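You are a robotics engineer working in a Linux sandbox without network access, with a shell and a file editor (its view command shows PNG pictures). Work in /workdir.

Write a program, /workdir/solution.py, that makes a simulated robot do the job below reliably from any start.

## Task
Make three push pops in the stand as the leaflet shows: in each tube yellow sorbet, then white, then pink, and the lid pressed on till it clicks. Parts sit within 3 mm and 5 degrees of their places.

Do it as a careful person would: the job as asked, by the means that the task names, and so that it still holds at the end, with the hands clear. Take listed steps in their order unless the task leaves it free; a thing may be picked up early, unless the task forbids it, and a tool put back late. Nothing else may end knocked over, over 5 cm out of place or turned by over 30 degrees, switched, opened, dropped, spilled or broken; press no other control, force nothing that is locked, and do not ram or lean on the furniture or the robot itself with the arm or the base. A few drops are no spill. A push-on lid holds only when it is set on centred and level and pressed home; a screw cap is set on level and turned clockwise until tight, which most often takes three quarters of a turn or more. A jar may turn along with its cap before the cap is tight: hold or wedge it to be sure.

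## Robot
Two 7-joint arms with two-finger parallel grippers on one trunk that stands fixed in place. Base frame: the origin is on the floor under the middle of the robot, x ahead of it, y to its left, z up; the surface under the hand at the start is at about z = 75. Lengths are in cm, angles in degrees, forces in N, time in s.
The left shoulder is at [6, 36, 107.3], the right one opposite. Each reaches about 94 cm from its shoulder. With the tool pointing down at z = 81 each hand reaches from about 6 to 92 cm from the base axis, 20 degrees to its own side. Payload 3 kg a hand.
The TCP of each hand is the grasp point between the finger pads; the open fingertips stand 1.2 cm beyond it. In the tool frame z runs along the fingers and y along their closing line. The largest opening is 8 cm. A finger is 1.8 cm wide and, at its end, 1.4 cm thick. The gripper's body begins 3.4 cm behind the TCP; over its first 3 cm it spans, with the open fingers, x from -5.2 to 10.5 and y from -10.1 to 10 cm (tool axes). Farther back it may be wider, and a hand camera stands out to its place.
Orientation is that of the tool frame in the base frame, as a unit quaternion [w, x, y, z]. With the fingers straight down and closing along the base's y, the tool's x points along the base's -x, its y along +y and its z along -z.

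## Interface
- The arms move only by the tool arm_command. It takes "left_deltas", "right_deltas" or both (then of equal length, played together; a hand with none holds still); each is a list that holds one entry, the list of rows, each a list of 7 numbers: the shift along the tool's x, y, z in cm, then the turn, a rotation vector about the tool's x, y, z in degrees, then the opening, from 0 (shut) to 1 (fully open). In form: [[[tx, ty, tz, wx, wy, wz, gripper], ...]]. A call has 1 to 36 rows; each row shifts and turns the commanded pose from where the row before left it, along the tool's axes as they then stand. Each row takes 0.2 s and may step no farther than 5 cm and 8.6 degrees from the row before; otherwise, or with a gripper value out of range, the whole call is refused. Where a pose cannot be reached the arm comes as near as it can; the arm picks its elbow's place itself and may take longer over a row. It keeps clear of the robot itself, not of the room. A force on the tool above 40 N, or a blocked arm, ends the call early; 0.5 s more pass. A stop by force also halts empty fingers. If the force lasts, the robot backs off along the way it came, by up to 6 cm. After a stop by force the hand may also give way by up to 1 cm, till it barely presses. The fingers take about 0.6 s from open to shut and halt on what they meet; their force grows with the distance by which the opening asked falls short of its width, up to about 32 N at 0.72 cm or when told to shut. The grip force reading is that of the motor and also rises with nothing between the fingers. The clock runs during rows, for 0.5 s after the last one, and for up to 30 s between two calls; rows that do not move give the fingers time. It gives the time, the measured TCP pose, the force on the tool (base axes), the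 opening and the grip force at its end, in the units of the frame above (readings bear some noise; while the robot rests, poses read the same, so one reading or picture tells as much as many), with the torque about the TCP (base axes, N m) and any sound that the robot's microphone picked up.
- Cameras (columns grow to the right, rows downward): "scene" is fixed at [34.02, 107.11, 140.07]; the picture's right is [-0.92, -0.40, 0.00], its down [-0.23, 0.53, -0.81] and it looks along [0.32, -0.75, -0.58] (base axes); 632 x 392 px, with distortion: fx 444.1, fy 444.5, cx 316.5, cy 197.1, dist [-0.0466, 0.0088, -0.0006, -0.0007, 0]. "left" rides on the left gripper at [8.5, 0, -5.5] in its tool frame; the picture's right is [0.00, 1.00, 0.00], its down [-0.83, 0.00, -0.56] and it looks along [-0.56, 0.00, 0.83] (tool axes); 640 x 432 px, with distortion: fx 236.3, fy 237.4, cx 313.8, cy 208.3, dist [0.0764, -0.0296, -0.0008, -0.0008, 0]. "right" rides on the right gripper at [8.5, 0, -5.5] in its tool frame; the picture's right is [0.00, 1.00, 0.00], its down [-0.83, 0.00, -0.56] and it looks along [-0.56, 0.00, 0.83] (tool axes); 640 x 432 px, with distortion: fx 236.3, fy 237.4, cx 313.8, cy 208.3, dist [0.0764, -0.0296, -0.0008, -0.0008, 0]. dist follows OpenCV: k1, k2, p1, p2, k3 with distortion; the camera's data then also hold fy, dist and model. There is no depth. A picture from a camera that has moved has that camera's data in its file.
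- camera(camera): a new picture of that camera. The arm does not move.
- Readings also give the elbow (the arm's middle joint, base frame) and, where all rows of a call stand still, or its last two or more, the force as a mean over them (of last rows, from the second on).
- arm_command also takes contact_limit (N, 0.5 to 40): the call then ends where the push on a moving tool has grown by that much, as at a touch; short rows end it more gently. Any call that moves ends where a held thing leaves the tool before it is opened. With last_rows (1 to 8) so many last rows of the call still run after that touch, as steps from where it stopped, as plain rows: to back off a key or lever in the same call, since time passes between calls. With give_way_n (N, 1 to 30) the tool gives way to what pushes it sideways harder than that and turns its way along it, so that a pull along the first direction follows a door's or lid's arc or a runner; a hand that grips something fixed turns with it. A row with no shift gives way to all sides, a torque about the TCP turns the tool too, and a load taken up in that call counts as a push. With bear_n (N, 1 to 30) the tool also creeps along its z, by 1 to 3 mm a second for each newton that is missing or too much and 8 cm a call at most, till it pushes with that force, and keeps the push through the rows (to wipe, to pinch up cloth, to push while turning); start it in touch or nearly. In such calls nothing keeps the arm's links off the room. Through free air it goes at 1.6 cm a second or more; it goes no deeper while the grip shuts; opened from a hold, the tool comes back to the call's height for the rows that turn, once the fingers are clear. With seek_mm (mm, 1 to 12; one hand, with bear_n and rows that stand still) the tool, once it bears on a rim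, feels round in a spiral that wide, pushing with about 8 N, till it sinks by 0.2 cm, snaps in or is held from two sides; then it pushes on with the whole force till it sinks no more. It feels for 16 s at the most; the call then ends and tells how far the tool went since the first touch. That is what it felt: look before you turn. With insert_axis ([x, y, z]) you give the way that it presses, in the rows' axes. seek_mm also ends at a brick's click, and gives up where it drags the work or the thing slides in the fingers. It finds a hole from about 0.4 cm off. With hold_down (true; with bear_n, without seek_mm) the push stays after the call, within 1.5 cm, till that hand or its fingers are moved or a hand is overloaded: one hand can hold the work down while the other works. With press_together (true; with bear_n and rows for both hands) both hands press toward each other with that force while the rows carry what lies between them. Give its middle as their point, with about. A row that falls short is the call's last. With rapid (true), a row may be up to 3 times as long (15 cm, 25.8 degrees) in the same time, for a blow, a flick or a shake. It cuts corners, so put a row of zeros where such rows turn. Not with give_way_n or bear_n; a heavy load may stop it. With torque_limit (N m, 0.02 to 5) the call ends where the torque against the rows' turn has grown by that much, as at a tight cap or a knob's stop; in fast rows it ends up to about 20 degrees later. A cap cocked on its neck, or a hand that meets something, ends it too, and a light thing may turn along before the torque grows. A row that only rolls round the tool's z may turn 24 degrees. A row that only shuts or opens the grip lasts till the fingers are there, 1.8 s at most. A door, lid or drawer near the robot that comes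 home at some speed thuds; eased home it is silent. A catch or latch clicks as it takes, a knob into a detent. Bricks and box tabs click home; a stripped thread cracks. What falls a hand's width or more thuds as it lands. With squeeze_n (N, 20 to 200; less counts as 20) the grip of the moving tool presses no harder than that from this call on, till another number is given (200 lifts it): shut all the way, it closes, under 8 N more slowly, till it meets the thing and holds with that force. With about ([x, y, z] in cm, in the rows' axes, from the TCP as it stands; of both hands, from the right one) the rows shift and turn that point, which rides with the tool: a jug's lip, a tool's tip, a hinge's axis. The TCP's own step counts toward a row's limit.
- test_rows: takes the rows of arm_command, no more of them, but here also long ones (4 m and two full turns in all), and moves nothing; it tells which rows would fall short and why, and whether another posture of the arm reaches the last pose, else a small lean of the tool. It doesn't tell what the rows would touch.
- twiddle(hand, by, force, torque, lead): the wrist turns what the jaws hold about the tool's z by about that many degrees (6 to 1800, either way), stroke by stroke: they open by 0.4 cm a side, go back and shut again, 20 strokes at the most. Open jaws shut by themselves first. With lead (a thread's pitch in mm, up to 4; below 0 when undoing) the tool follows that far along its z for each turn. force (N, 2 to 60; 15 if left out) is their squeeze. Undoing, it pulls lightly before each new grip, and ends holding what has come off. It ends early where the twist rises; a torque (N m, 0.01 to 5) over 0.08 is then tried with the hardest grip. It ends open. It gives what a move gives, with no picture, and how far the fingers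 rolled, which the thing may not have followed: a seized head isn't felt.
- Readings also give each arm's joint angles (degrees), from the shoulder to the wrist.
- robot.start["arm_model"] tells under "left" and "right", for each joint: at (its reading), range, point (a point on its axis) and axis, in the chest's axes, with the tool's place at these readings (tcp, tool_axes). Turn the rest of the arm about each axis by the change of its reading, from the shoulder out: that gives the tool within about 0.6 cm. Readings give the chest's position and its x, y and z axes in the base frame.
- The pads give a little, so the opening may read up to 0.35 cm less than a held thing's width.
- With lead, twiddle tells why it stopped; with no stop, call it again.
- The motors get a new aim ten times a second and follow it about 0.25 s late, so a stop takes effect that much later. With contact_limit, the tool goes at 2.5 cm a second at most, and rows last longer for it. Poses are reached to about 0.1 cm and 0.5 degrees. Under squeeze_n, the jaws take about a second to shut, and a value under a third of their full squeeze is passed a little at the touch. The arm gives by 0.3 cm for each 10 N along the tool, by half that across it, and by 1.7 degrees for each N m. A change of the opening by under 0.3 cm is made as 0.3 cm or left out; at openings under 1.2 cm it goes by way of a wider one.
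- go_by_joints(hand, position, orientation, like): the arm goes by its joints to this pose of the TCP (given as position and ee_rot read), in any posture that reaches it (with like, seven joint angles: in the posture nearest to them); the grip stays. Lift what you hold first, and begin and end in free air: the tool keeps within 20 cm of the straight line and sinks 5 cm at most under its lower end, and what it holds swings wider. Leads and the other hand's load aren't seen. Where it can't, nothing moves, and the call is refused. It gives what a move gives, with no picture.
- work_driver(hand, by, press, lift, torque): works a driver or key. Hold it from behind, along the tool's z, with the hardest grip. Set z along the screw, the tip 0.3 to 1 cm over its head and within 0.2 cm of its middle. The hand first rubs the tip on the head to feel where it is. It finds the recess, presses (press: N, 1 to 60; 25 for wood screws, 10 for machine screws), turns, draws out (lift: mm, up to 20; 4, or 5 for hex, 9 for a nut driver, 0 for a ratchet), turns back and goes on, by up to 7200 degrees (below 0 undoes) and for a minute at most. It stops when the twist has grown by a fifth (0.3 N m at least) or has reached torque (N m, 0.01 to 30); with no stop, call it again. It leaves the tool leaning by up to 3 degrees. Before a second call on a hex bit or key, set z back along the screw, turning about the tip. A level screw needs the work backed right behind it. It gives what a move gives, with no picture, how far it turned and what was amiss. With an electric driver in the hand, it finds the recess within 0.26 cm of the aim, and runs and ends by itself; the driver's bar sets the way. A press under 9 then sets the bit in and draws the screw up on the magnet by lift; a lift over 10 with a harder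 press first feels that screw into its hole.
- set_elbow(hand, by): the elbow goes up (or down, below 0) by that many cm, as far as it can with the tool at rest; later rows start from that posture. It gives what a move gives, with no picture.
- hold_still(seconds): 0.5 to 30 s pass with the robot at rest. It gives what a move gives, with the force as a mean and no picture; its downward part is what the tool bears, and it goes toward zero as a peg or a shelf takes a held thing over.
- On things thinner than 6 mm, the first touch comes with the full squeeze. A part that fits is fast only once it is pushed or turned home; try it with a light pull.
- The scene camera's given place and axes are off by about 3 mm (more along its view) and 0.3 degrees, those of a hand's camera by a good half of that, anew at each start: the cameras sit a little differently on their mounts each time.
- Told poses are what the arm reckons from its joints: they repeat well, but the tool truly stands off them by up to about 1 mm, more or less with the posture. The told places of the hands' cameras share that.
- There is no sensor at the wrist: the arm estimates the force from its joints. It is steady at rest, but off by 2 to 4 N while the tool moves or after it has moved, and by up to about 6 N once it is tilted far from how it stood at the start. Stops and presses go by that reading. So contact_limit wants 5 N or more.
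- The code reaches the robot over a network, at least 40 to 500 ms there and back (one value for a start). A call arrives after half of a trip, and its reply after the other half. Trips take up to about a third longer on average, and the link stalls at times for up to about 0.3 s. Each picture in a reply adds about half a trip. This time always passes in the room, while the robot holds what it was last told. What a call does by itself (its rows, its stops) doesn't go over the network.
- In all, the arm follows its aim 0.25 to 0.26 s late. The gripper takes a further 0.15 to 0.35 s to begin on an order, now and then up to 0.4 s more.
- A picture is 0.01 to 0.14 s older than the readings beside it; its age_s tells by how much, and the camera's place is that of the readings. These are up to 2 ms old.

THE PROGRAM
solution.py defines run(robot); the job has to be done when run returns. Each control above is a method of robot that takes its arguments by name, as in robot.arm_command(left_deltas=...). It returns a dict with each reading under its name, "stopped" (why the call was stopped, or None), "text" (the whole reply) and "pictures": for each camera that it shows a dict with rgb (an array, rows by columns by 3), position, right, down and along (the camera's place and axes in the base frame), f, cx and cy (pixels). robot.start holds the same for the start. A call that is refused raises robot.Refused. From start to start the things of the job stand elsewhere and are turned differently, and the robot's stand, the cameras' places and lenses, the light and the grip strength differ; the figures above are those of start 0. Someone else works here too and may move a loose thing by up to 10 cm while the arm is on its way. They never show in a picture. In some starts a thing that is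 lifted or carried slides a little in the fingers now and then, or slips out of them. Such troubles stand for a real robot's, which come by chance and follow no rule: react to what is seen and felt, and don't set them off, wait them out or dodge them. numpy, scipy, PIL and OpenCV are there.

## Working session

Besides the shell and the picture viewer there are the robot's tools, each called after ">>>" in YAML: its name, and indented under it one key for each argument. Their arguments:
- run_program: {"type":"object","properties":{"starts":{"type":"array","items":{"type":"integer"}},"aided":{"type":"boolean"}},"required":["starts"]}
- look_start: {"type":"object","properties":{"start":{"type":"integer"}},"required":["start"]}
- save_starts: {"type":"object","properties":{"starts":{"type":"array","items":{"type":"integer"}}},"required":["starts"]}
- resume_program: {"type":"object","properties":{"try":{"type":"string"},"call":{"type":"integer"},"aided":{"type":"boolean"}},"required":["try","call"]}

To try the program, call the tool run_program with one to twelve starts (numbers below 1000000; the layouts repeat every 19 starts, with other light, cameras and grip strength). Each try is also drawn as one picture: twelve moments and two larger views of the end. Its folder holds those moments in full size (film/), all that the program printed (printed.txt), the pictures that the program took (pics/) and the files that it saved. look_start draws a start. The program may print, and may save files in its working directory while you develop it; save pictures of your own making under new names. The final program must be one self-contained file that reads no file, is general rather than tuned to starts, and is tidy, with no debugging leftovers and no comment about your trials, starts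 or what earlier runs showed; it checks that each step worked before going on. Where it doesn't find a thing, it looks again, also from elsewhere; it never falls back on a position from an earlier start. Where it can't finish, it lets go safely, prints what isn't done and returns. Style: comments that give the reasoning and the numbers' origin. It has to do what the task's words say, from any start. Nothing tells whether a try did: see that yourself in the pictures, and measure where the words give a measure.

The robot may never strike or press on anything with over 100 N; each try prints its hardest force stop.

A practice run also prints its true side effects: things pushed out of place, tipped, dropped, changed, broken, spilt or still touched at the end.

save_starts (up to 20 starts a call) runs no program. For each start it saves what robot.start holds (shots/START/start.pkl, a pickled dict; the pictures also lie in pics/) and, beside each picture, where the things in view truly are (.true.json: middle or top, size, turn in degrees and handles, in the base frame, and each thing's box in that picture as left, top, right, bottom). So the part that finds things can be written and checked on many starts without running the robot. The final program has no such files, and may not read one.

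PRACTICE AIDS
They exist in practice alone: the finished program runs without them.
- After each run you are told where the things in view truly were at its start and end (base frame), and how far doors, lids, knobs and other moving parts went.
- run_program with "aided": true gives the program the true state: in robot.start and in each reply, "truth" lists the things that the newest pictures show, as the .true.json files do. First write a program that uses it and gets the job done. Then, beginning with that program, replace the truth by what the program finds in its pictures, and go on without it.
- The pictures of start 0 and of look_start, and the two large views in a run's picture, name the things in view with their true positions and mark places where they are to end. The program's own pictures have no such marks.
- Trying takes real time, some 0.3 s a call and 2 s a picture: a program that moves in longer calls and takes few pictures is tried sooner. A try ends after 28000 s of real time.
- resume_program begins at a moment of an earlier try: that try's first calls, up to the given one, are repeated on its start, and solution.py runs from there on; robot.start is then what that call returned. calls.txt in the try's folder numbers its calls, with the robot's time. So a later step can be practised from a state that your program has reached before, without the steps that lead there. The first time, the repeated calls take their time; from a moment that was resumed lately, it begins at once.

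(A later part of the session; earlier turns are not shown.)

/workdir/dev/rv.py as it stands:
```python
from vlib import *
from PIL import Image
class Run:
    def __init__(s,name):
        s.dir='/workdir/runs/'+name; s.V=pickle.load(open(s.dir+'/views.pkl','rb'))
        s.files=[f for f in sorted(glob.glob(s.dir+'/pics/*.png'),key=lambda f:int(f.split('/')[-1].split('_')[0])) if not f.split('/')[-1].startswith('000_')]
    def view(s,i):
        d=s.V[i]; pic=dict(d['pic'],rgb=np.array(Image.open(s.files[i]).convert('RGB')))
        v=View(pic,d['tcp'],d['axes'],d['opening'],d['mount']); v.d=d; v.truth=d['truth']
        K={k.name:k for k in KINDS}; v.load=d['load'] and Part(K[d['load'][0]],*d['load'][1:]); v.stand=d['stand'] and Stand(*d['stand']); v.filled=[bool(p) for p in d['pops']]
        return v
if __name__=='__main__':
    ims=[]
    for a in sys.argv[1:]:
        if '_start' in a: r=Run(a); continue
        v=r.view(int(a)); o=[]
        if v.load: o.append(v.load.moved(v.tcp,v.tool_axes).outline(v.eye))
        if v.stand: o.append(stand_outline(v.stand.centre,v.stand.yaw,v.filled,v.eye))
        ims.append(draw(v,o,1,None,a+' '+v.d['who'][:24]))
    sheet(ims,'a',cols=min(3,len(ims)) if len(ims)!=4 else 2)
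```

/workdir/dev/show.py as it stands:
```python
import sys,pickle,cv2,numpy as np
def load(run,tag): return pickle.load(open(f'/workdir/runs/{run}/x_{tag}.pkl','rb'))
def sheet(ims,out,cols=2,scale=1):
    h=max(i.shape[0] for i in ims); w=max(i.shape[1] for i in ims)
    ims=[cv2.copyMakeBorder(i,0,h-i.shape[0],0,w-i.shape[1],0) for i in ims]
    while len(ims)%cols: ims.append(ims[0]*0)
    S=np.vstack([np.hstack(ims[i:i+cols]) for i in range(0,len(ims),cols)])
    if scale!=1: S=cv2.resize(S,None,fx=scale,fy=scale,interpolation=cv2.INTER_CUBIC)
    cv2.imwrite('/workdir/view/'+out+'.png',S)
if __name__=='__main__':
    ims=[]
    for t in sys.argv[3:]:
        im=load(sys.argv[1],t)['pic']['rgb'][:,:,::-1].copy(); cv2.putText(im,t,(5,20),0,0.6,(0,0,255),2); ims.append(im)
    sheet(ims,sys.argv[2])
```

```bash
cd /workdir && cat dev/debug.py; cat dev/i4.py dev/i6.py dev/lg.py; ls runs | tail -20; ls dev
```

```text
# ------------------------------- development only -------------------------------
import pickle as _pk, sys as _sys, time as _time
np.set_printoptions(precision=2, suppress=True, linewidth=200)
_LOG = open("log.txt", "w"); _VIEWS = []; _ST = {}
_print = print
def _log(*a): _print("%6.1f" % _ST.get("t", 0), *a, file=_LOG, flush=True)
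def print(*a, **k): _log("PRINT", *a); _print(*a, **k)
def _who(n=3):
    f = _sys._getframe(2); out = []
    while f and len(out) < n:
        if not f.f_code.co_name.startswith(("_", "<")): out.append(f.f_code.co_name)
        f = f.f_back
    return "<".join(out)
_KEY = {"tube": "pop tube", "yellow sorbet": "passion", "white sorbet": "coconut", "pink sorbet": "raspberry", "lid": "lid"}
def _truth_err(part):
    T = [t for t in _ST.get("truth") or [] if _KEY[part.kind.name] in t["name"]]
    if not T: return ""
    c = part.origin + part.axis * (part.kind.profile[0][0] + part.kind.height) / 2
    t = min(T, key=lambda t: np.linalg.norm(t["centre"] - c))
    return "err %s tilt %s" % (c - t["centre"], t["tilt"])
_look0 = Arm.look
def _look(self):
    r = self.robot.camera(camera=self.side); _ST["truth"] = r.get("truth")
    v = View(r["pictures"][self.side], *self.measured(), self.read("gripper_width"), self.mount)
    room = _ST["job"].room
    _VIEWS.append(dict(pic={k: x for k, x in v.picture.items() if k != "rgb"}, tcp=v.tcp, axes=v.tool_axes, opening=self.read("gripper_width"), mount=self.mount.copy(),
                       who=_who(), truth=r.get("truth"), side=self.side, t=_ST.get("t"), pops=[[k.name for k in p] for p in room.pops],
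                       stand=room.stand and (room.stand.centre, room.stand.yaw), load=self.load and (self.load.kind.name, self.load.origin, self.load.axis)))
    _pk.dump(_VIEWS, open("views.pkl", "wb"))
    _log("LOOK", len(_VIEWS) - 1, _who(), v.tcp, "yaw %.0f lean %.0f" % (self.pose.yaw, self.pose.lean), "j", *np.round(self.read("joint angles")).astype(int)); _ST["view"] = v
    return v
Arm.look = _look
_play0 = Arm.play
def _play(self, way, **o):
    r = _play0(self, way, **o); _ST["t"] = self.reading["time"]
    if r or o or len(way) == 1 or self.reading.get("heard"):
        _log("  play", _who(), len(way), self.read("position"), "F", self.read("ft_force"), "w", self.read("gripper_width"), self.read("grip_force"), (r or "")[:60], self.reading.get("heard") or "")
    return r
Arm.play = _play
_can0 = Arm.can
def _can(self, poses):
    r = _can0(self, poses)
    if not r:
        way = between([self.pose, *poses], 30, 30)
        t = self.robot.test_rows(**self.rows(way))["text"] if len(way) <= 36 else "too long"
        _log("  cannot", _who(4), poses[-1].position, poses[-1].angles, len(way), t[t.find("short"):][:170], self.read("joint angles"))
    return r
Arm.can = _can
_mh0 = measure_held
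def measure_held(view, load):
    r = _mh0(view, load); _log("   held", r.kind.name, r.origin, "ax %.1f" % bearing([-r.axis[2], -r.axis[0]]), "d", r.origin - load.origin, "s %.2f" % r.support, _truth_err(r.moved(view.tcp, view.tool_axes))); return r
_ms0 = measure_stand
def measure_stand(view, stand, filled):
    r = _ms0(view, stand, filled); T = [t for t in _ST.get("truth") or [] if "stand" in t["name"]]
    _log("   stand", r.centre[:2], "%.1f s %.2f" % (r.yaw, r.support), T and ("err", (r.centre - T[0]["centre"])[:2])); return r
_mo0 = measure_hole
def measure_hole(view, centre):
    r = _mo0(view, centre); T = [t for t in _ST.get("truth") or [] if "stand" in t["name"]]
    _log("   hole", r, r is not None and ("d", (r - centre)[:2], T and min(((r - T[0]["centre"] - k * HOLE_PITCH * heading(T[0]["yaw"]))[:2] for k in (-1, 0, 1)), key=np.linalg.norm))); return r
_se0 = measure_seated
def measure_seated(view, kind, hole):
    r = _se0(view, kind, hole); _log("   seated", kind.name, r and np.array(r), _truth_err(Part(kind, at_height(hole, kind.seat), UP))); return r
_str0 = Arm.straighten
def _str(self):
    j = self.read("joint angles"); _str0(self); _ST["t"] = self.reading["time"]; _log("  straighten", j, "->", self.read("joint angles"), self.read("position"), self.reading["stopped"])
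Arm.straighten = _str
_sight0 = Job.sight
def _sight(self, arm, part):
    o = part.origin.copy(); _sight0(self, arm, part); _log("   sight", part.kind.name, part.origin, "d", part.origin - o, "s %.2f" % part.support, _truth_err(part))
Job.sight = _sight
_survey0 = Job.survey
def _survey(self):
    _survey0(self); _log("SURVEY", self.room.stand, self.room.leaflet, "mount", self.left.mount)
    for p in self.room.loose: _log("    ", p.kind.name, p.origin, "s %.2f" % p.support)
    _pk.dump(self.room.bare[1], open("bare%d.pkl" % self.surveys, "wb"))
Job.survey = _survey
_add0 = Job.add
def _add(self, kind, index):
    _log("=== ADD", kind.name, index); return _add0(self, kind, index)
Job.add = _add
_init0 = Job.__init__
def _init(self, robot):
    _init0(self, robot); _ST["job"] = self
Job.__init__ = _init
_run0 = run
def run(robot):
    try: _run0(robot)
    except Exception:
        import traceback; print(traceback.format_exc()[-900:])
    print("cpu %.0f pics %d" % (_time.process_time(), len(_VIEWS)))
from rv import *
import collections
KEY={"tube":"pop tube","yellow sorbet":"passion","white sorbet":"coconut","pink sorbet":"raspberry","lid":"lid"}
def tstand(v):
    t=[t for t in v.truth if 'stand' in t['name']]
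    return t and Stand(at_height(t[0]['centre'],STAND_TOP),v.stand.yaw+(t[0]['yaw']-v.stand.yaw+90)%180-90)
def ttube(v):
    T=[t for t in v.truth if t['name']=='push pop tube' and t['tilt']<10]
    return T and np.array(min(T,key=lambda t:apart(t['centre'],v.tcp))['centre'])
def tload(v):
    T=[t for t in v.truth if KEY[v.load.kind.name] in t['name']]
    return T and min(T,key=lambda t:np.linalg.norm(t['centre']-v.tcp))
def local(v,e):
    h=unit(np.cross(v.tool_axes[:,1],UP)); return np.array([e@h,e@np.cross(UP,h),e[2]])
def views(names,cond):
    for n in names:
        r=Run(n)
        for i,d in enumerate(r.V):
            if cond(d): v=r.view(i); v.tag='%s:%d'%(n,i); v.run=n; yield v
RUNS=['019_start1','019_start2','021_start0','021_start2','021_start8']
if __name__=='__main__':
    E=collections.defaultdict(list)
    base=stand_outline
    def variant(r,h,keep=True):
        def f(centre,yaw,filled,eye):
            P,T,vis=base(centre,yaw,filled,eye); P=P.copy(); vis=vis.copy(); k=len(STAND_EDGES[0])
            for i,has in enumerate(filled):
                n=48 if has else 20
                if has:
                    c=Stand(centre,yaw).hole(i); P[k:k+n]=c+(P[k:k+n]-c)*r/TUBE_RADIUS+h*UP; vis[k:k+n]&=keep
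                k+=n
            return P,T,vis
        return f
    VAR={'base':base,'none':variant(1,0,False),'2.19/.1':variant(2.19,.1),'2.25/0':variant(2.25,0)}
    for v in views(RUNS,lambda d:'sight_stand' in d['who'] and d['load']):
        v.hide(v.load.moved(v.tcp,v.tool_axes).points()); s0=tstand(v)
        if not s0: continue
        i=min(range(3),key=lambda i:apart(s0.hole(i),v.tcp)); tt=s0.hole(i) if v.load.kind is TUBE else ttube(v)
        for name,f in VAR.items():
            stand_outline=f; globals()['stand_outline']=f
            import vlib; vlib.stand_outline=f
            s=measure_stand(v,v.stand,v.filled)
            E[v.run,name].append([*local(v,s.hole(i)-at_height(tt,STAND_TOP))[:2],s.support])
    for k,e in E.items():
        e=np.array(e); print(k,len(e),'mean',e.mean(0).round(2),'sd',e.std(0).round(2),'max',np.abs(e).max(0)[:2].round(2),'minsup %.2f'%e[:,2].min())
from i4 import *
E=collections.defaultdict(list); rng=np.random.default_rng(0); W=[]; t0=time.time(); n=0
for v in views(sys.argv[1:] or RUNS,lambda d:'sight_stand' in d['who'] and d['load']):
    v.hide(v.load.moved(v.tcp,v.tool_axes).points()); s0=tstand(v)
    if not s0: continue
    i=min(range(3),key=lambda i:apart(s0.hole(i),v.tcp)); tt=s0.hole(i) if v.load.kind is TUBE else ttube(v)
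    s=measure_stand(v,v.stand,v.filled); n+=3
    E[v.run,v.load.kind is TUBE].append([*local(v,s.hole(i)-at_height(tt,STAND_TOP))[:2],s.support])
    for d in (rng.uniform(1.2,4)*rng.choice([-1,1]),7.5*rng.choice([-1,1])):
        w=measure_stand(v,Stand(s0.centre+d*heading(s0.yaw),s0.yaw),v.filled)
        if apart(w.centre,s0.centre)>.3: W.append((round(w.support,2),round(d,1),v.tag,round(s.support,2)))
for k,e in E.items():
    e=np.array(e); print(k,len(e),'mean',e.mean(0).round(2),'sd',e.std(0).round(2),'max',np.abs(e).max(0)[:2].round(2),'minsup %.2f'%e[:,2].min())
print(sorted(W)[::-1][:12],(time.time()-t0)/n)
"""lg.py RUN [n before] [pattern]: the log lines before each PRINT"""
import sys,re
L=open('/workdir/runs/%s/log.txt'%sys.argv[1]).read().split('\n'); n=int(sys.argv[2]) if len(sys.argv)>2 else 4; pat=sys.argv[3] if len(sys.argv)>3 else 'PRINT'; mx=int(sys.argv[4]) if len(sys.argv)>4 else 99
def short(l):
    l=re.sub(r' j( -?\d+){7}','',l); l=l.replace('array','').replace('stopped in row','row'); l=re.sub(r'(<\w+)<\w+ ',r'\1 ',l); return re.sub(r'(?<=\S) +',' ',l.replace('[ ','['))[:150]
for i,l in enumerate(L):
    if re.search(pat,l) and 'cpu' not in l and mx>0:
        mx-=1; print(*[short(x) for x in L[max(i-n,0):i+1]],sep='\n'); n and print()
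013_start6
013_start7
013_start8
014_start0
014_start1
015_start0
016_start0
016_start1
017_start1
018_start0
018_start1
018_start2
018_start6
019_start1
019_start2
020_start1
020_start14
021_start0
021_start2
021_start8
c1.py
col.py
debug.py
dry.py
e1.py
e10.py
e2.py
e3.py
e4.py
e5.py
e6.py
e7.py
e8.py
e9.py
g1.py
g2.py
g3.py
g4.py
g5.py
g6.py
g7.py
g8.py
geo.py
h1.py
h2.py
i1.py
i2.py
i3.py
i4.py
i5.py
i6.py
leaf.pkl
leaf.py
lg.py
mos.py
rv.py
show.py
vlib.py
why.py
xlib.py
```

```bash
cd /workdir && python3 dev/lg.py 021_start2 14 'stick missed' 1; python3 dev/lg.py 021_start8 14 'stick missed' 1; cat dev/rv.py dev/vlib.py
```

```text
  64.4 play set_opening<let_go 1 [49.31, 65.1, 77.69] F [-1.3, -0.9, 2.1] w 5.76 0.1 
  68.1 play set_opening<close_on 1 [50.6, 66.2, 77.42] F [-2.9, -0.2, -0.8] w 4.72 33.4 
  69.9 LOOK 13 sight_load<regrasp_tube [50.63 66.19 89.42] yaw 34 lean -48
  69.9 held tube [4.04 -0.08 3.09] ax 29.6 d [0.35 -0.08 -1.12] s 0.53 err [0.38 0.39 1.02] tilt 89
  75.0 LOOK 14 sight_load<sight_stand [47.91 33.82 103.18] yaw -90 lean 10
  75.0 held tube [4.17 -0.13 3.48] ax 36.0 d [0.14 -0.05 0.39] s 0.73 err [-0.14 0.79 0.59] tilt 31
  75.0 stand [55.4 35.74] -0.0 s 0.92 ('err', ([-0.1 , 0.04]))
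  81.2 play feel<put_tube 16 [47.95, 34.44, 95.93] F [-1.5, 0.0, 2.3] w 4.72 32.4 
  81.2 LOOK 15 sight_load<put_tube [47.95 34.44 95.93] yaw -90 lean 36
  81.2 held tube [4.18 -0.17 3.49] ax 35.9 d [0.01 -0.03 0. ] s 0.58 err [-0.1 0.98 0.25] tilt 5
  81.2 hole [47.97 35.79 82.8 ] ('d', ([0.07, 0.05]), ([-0.03, 0.09]))
  85.6 play feel<put_tube 16 [48.07, 34.64, 90.21] F [-1.2, -0.8, 2.9] w 4.72 32.8 row 13 (left hand): the force on the tool changed 
  86.6 play feel<put_tube 6 [48.07, 34.64, 90.21] F [-0.9, -0.2, 2.0] w 4.72 33.1 row 2 (left hand): the force on the tool changed 
  87.7 play feel<put_tube 6 [48.07, 34.62, 90.21] F [-0.8, -0.2, 2.2] w 4.72 32.2 row 2 (left hand): the force on the tool changed 
  89.2 PRINT tube for place 1: the stick missed its hole

  68.0 play feel<lay 5 [48.91, 71.43, 77.9] F [-1.9, 1.5, 1.9] w 4.69 25.2 row 5 (left hand): the force on the tool changed 
  69.3 play set_opening<let_go 1 [48.91, 71.42, 77.89] F [-1.8, 1.5, 1.5] w 5.78 0.0 
  73.4 play set_opening<close_on 1 [50.31, 72.58, 77.4] F [-0.5, 0.9, 0.3] w 4.75 25.8 
  75.4 LOOK 13 sight_load<regrasp_tube [50.33 72.55 89.33] yaw 40 lean -48
  75.4 held tube [3.72 0.04 4.22] ax 41.6 d [0.02 0.04 -0. ] s 0.13 err [-0.2 0.19 -0.02] tilt 90
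  79.8 LOOK 14 sight_load<sight_stand [54.91 33.49 104.13] yaw 33 lean 10
  79.8 held tube [3.77 0.04 4.23] ax 41.6 d [0.07 0.04 0.01] s 0.22 err [-0.18 0.17 -0.03] tilt 32
  79.8 stand [55.39 26.04] -86.9 s 0.93 ('err', ([-0.01, 0.04]))
  86.2 play feel<put_tube 16 [54.96, 33.49, 96.22] F [-1.4, 1.0, 0.3] w 4.75 25.3 
  86.2 LOOK 15 sight_load<put_tube [54.96 33.49 96.22] yaw 33 lean 42
  86.2 held tube [3.8 0.03 4.21] ax 41.8 d [0.1 0.03 -0.01] s 0.22 err [-0.21 0.19 -0.05] tilt 2
  86.2 hole [54.92 33.48 82.8 ] ('d', ([-0.07, -0.05]), ([-0.09, -0.01]))
  91.5 play feel<put_tube 16 [54.86, 33.49, 95.21] F [-1.6, 1.4, -0.6] w 4.72 25.2 row 3 (left hand): the force on the tool changed 
  92.6 play go<put_tube 1 [54.84, 33.42, 96.22] F [-1.2, 2.0, -0.3] w 4.72 25.3 
  92.6 PRINT tube for place 1: the stick missed its hole

from vlib import *
from PIL import Image
class Run:
    def __init__(s,name):
        s.dir='/workdir/runs/'+name; s.V=pickle.load(open(s.dir+'/views.pkl','rb'))
        s.files=[f for f in sorted(glob.glob(s.dir+'/pics/*.png'),key=lambda f:int(f.split('/')[-1].split('_')[0])) if not f.split('/')[-1].startswith('000_')]
    def view(s,i):
        d=s.V[i]; pic=dict(d['pic'],rgb=np.array(Image.open(s.files[i]).convert('RGB')))
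        v=View(pic,d['tcp'],d['axes'],d['opening'],d['mount']); v.d=d; v.truth=d['truth']
        K={k.name:k for k in KINDS}; v.load=d['load'] and Part(K[d['load'][0]],*d['load'][1:]); v.stand=d['stand'] and Stand(*d['stand']); v.filled=[bool(p) for p in d['pops']]
        return v
if __name__=='__main__':
    ims=[]
    for a in sys.argv[1:]:
        if '_start' in a: r=Run(a); continue
        v=r.view(int(a)); o=[]
        if v.load: o.append(v.load.moved(v.tcp,v.tool_axes).outline(v.eye))
        if v.stand: o.append(stand_outline(v.stand.centre,v.stand.yaw,v.filled,v.eye))
        ims.append(draw(v,o,1,None,a+' '+v.d['who'][:24]))
    sheet(ims,'a',cols=min(3,len(ims)) if len(ims)!=4 else 2)
import sys,glob,pickle,time,numpy as np,cv2
np.set_printoptions(precision=3,suppress=True,linewidth=170)
for f in sorted(glob.glob('/workdir/src/p[0-9]*.py')): exec(compile(open(f).read(),f,'exec'),globals())
from show import load,sheet
def xview(run,tag,mount=np.zeros(6)):
    d=load(run,tag); s=d['state']; h=d['cam']; q=s[h+'_ee_rot']
    v=View(d['pic'],np.array(s[h+'_position']),Rotation.from_quat([*q[1:],q[0]]).as_matrix(),s[h+'_gripper_width'],mount)
    v.truth=d['truth']; v.tcp=np.array(s[h+'_position']); v.R=Rotation.from_quat([*q[1:],q[0]]).as_matrix(); return v
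def draw(v,outlines,k=2,crop=None,label='',gain=1.2):
    im=np.clip(v.picture['rgb'][:,:,::-1]*gain,0,255).astype(np.uint8); im[v.open==0]=(im[v.open==0]*[1,.8,.8]).astype(np.uint8)
    im=cv2.resize(im,None,fx=k,fy=k,interpolation=cv2.INTER_CUBIC); al=[]
    for P,T,vis in outlines:
        uv=v.project(P); ok=vis&v.sees(uv); al.append(uv[ok])
        for u in uv[ok]: cv2.circle(im,tuple(np.round((u+.5)*k*16-8).astype(int)),16,(0,0,255),-1,cv2.LINE_AA,4)
    if crop:
        a=np.concatenate(al); c=((a.min(0)+a.max(0))/2 if len(a) else np.array([320,216]))*k
        im=cv2.getRectSubPix(im,crop,tuple(c))
    cv2.putText(im,label,(4,16),0,.5,(0,0,255),1); return im
```

```bash
cd /workdir && python3 dev/lg.py 021_start8 5 'lid is not where' 2; grep -c PRINT runs/021_start*/log.txt; grep PRINT runs/021_start*/log.txt | cut -c1-140
```

```text
 645.8 === ADD lid 2
 649.5 play set_opening<take 1 [48.01, -35.99, 107.27] F [2.4, 0.7, 2.0] w 7.0 0.0 
 654.1 LOOK 132 sight<take [87.04 -4.65 83.62] yaw 30 lean 30
 654.1 sight lid [86.95 -4.59 74.76] d [-0.27 -0.18 -0.22] s 0.83 err [-0.25 -0.19 -0.29] tilt 0
 655.9 LOOK 133 sight<take [86.82 -4.87 78.94] yaw 30 lean 30
 655.9 PRINT lid for place 3: the lid is not where it was

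 691.2 LOOK 140 in_place<add [61.1 16.48 98.03] yaw -20 lean 0
 691.2 seated lid None err [0.33 -7.52 -0.05] tilt 0
 698.8 LOOK 141 sight<take [87.06 -4.7 83.55] yaw 30 lean 30
 698.8 sight lid [86.98 -4.57 74.7 ] d [-0.22 -0.15 -0.27] s 0.83 err [-0.22 -0.17 -0.35] tilt 0
 701.3 LOOK 142 sight<take [86.79 -4.89 78.81] yaw 30 lean 30
 701.3 PRINT lid for place 3: the lid is not where it was

runs/021_start0/log.txt:21
runs/021_start2/log.txt:5
runs/021_start8/log.txt:11
runs/021_start0/log.txt: 189.9 PRINT tube for place 3: the stand is not where it was
runs/021_start0/log.txt: 220.7 PRINT tube for place 3: the stand is not where it was
runs/021_start0/log.txt: 334.1 PRINT tube for place 3: the stand is not where it was
runs/021_start0/log.txt: 425.8 PRINT yellow sorbet for place 2: the stand is not where it was
runs/021_start0/log.txt: 460.3 PRINT yellow sorbet for place 2: the stand is not where it was
runs/021_start0/log.txt: 555.5 PRINT yellow sorbet for place 2: the stand is not where it was
runs/021_start0/log.txt: 626.0 PRINT yellow sorbet for place 3: the stand is not where it was
runs/021_start0/log.txt: 745.3 PRINT white sorbet for place 3: the stand is not where it was
runs/021_start0/log.txt: 780.9 PRINT white sorbet for place 3: the stand is not where it was
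runs/021_start0/log.txt: 868.8 PRINT white sorbet for place 3: the stand is not where it was
runs/021_start0/log.txt: 900.5 PRINT white sorbet for place 3: the stand is not where it was
runs/021_start0/log.txt: 993.7 PRINT white sorbet for place 3: the stand is not where it was
runs/021_start0/log.txt:1126.5 PRINT pink sorbet for place 3: the round did not go into the mouth
runs/021_start0/log.txt:1167.3 PRINT pink sorbet for place 3: the round did not go into the mouth
runs/021_start0/log.txt:1189.8 PRINT pink sorbet for place 3: the left arm has no clear way
runs/021_start0/log.txt:1235.6 PRINT pink sorbet for place 3: the round did not go into the mouth
runs/021_start0/log.txt:1257.3 PRINT pink sorbet for place 3: the left arm has no clear way
runs/021_start0/log.txt:1286.9 PRINT pink sorbet for place 3: the left arm has no clear way
runs/021_start0/log.txt:1314.3 PRINT pink sorbet for place 3: the left arm has no clear way
runs/021_start0/log.txt:1314.3 PRINT Not done: the pink sorbet could not be put in place 3
runs/021_start0/log.txt:1327.3 PRINT cpu 284 pics 282
runs/021_start2/log.txt:  89.2 PRINT tube for place 1: the stick missed its hole
runs/021_start2/log.txt: 189.2 PRINT tube for place 3: the tube is not where it was
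runs/021_start2/log.txt: 378.9 PRINT white sorbet for place 2: the left arm stopped: stopped in row 8 (left hand): the held thing left the t
runs/021_start2/log.txt: 525.1 PRINT lid for place 1: the lid is not where it was
runs/021_start2/log.txt: 628.1 PRINT cpu 95 pics 147
runs/021_start8/log.txt:  92.6 PRINT tube for place 1: the stick missed its hole
runs/021_start8/log.txt: 369.5 PRINT yellow sorbet for place 3: the yellow sorbet is not where it was
runs/021_start8/log.txt: 655.9 PRINT lid for place 3: the lid is not where it was
runs/021_start8/log.txt: 701.3 PRINT lid for place 3: the lid is not where it was
runs/021_start8/log.txt: 749.9 PRINT lid for place 3: the lid is not where it was
runs/021_start8/log.txt: 799.9 PRINT lid for place 3: the lid is not where it was
runs/021_start8/log.txt: 847.5 PRINT lid for place 3: the lid is not where it was
runs/021_start8/log.txt: 896.3 PRINT lid for place 3: the lid is not where it was
runs/021_start8/log.txt: 942.8 PRINT lid for place 3: the lid is not where it was
runs/021_start8/log.txt: 942.8 PRINT Not done: the lid could not be put in place 3
runs/021_start8/log.txt: 936.8 PRINT cpu 139 pics 188
```

```bash
cd /workdir/dev && python3 rv.py 021_start8 13 14 15 132 133 021_start2 13
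```

```text
(no output)
```

View /workdir/view/a.png

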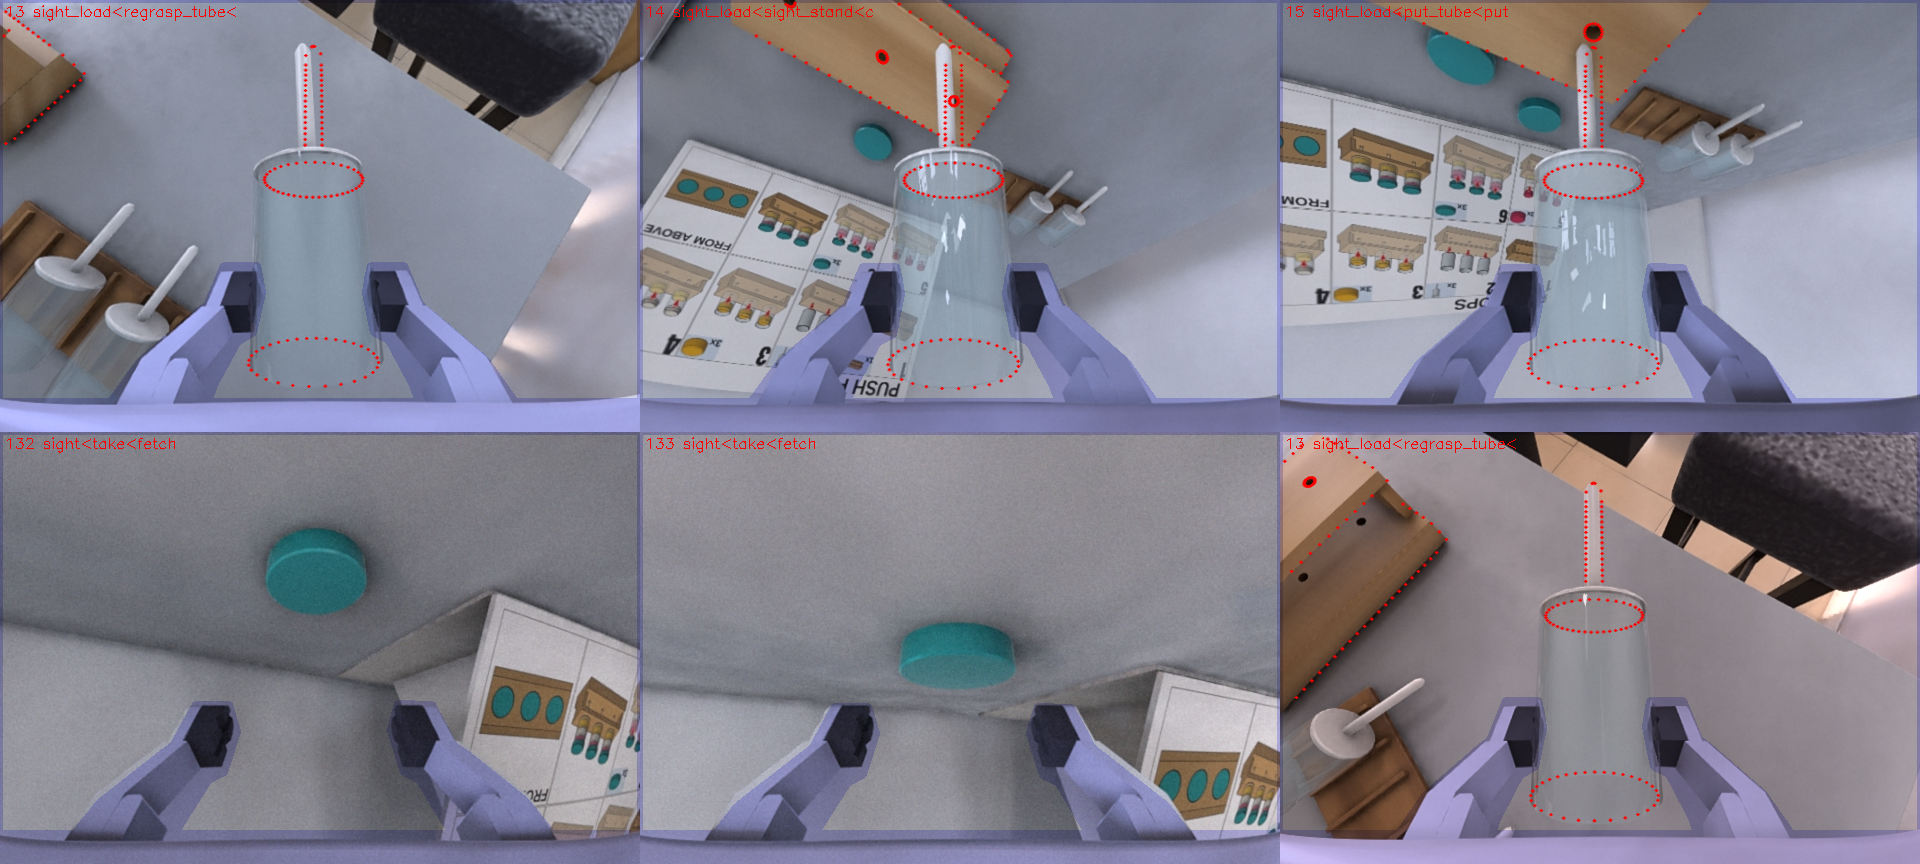

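```bash
cd /workdir/dev && cat i3.py; python3 i3.py 021_start0 30 38 58 66 128 258
```

```text
from rv import *
def tstand(v):
    t=[t for t in v.truth if 'stand' in t['name']]
    return t and Stand(at_height(t[0]['centre'],STAND_TOP),v.stand.yaw+(t[0]['yaw']-v.stand.yaw+90)%180-90)
if __name__=='__main__':
    ims=[]
    for a in sys.argv[1:]:
        if '_start' in a: r=Run(a); continue
        v=r.view(int(a)); s=tstand(v) or v.stand
        if v.load: v.hide(v.load.moved(v.tcp,v.tool_axes).points())
        ims.append(draw(v,[stand_outline(s.centre,s.yaw,v.filled,v.eye)],1.5,None,a,gain=1))
    sheet(ims,'a',cols=2)
```

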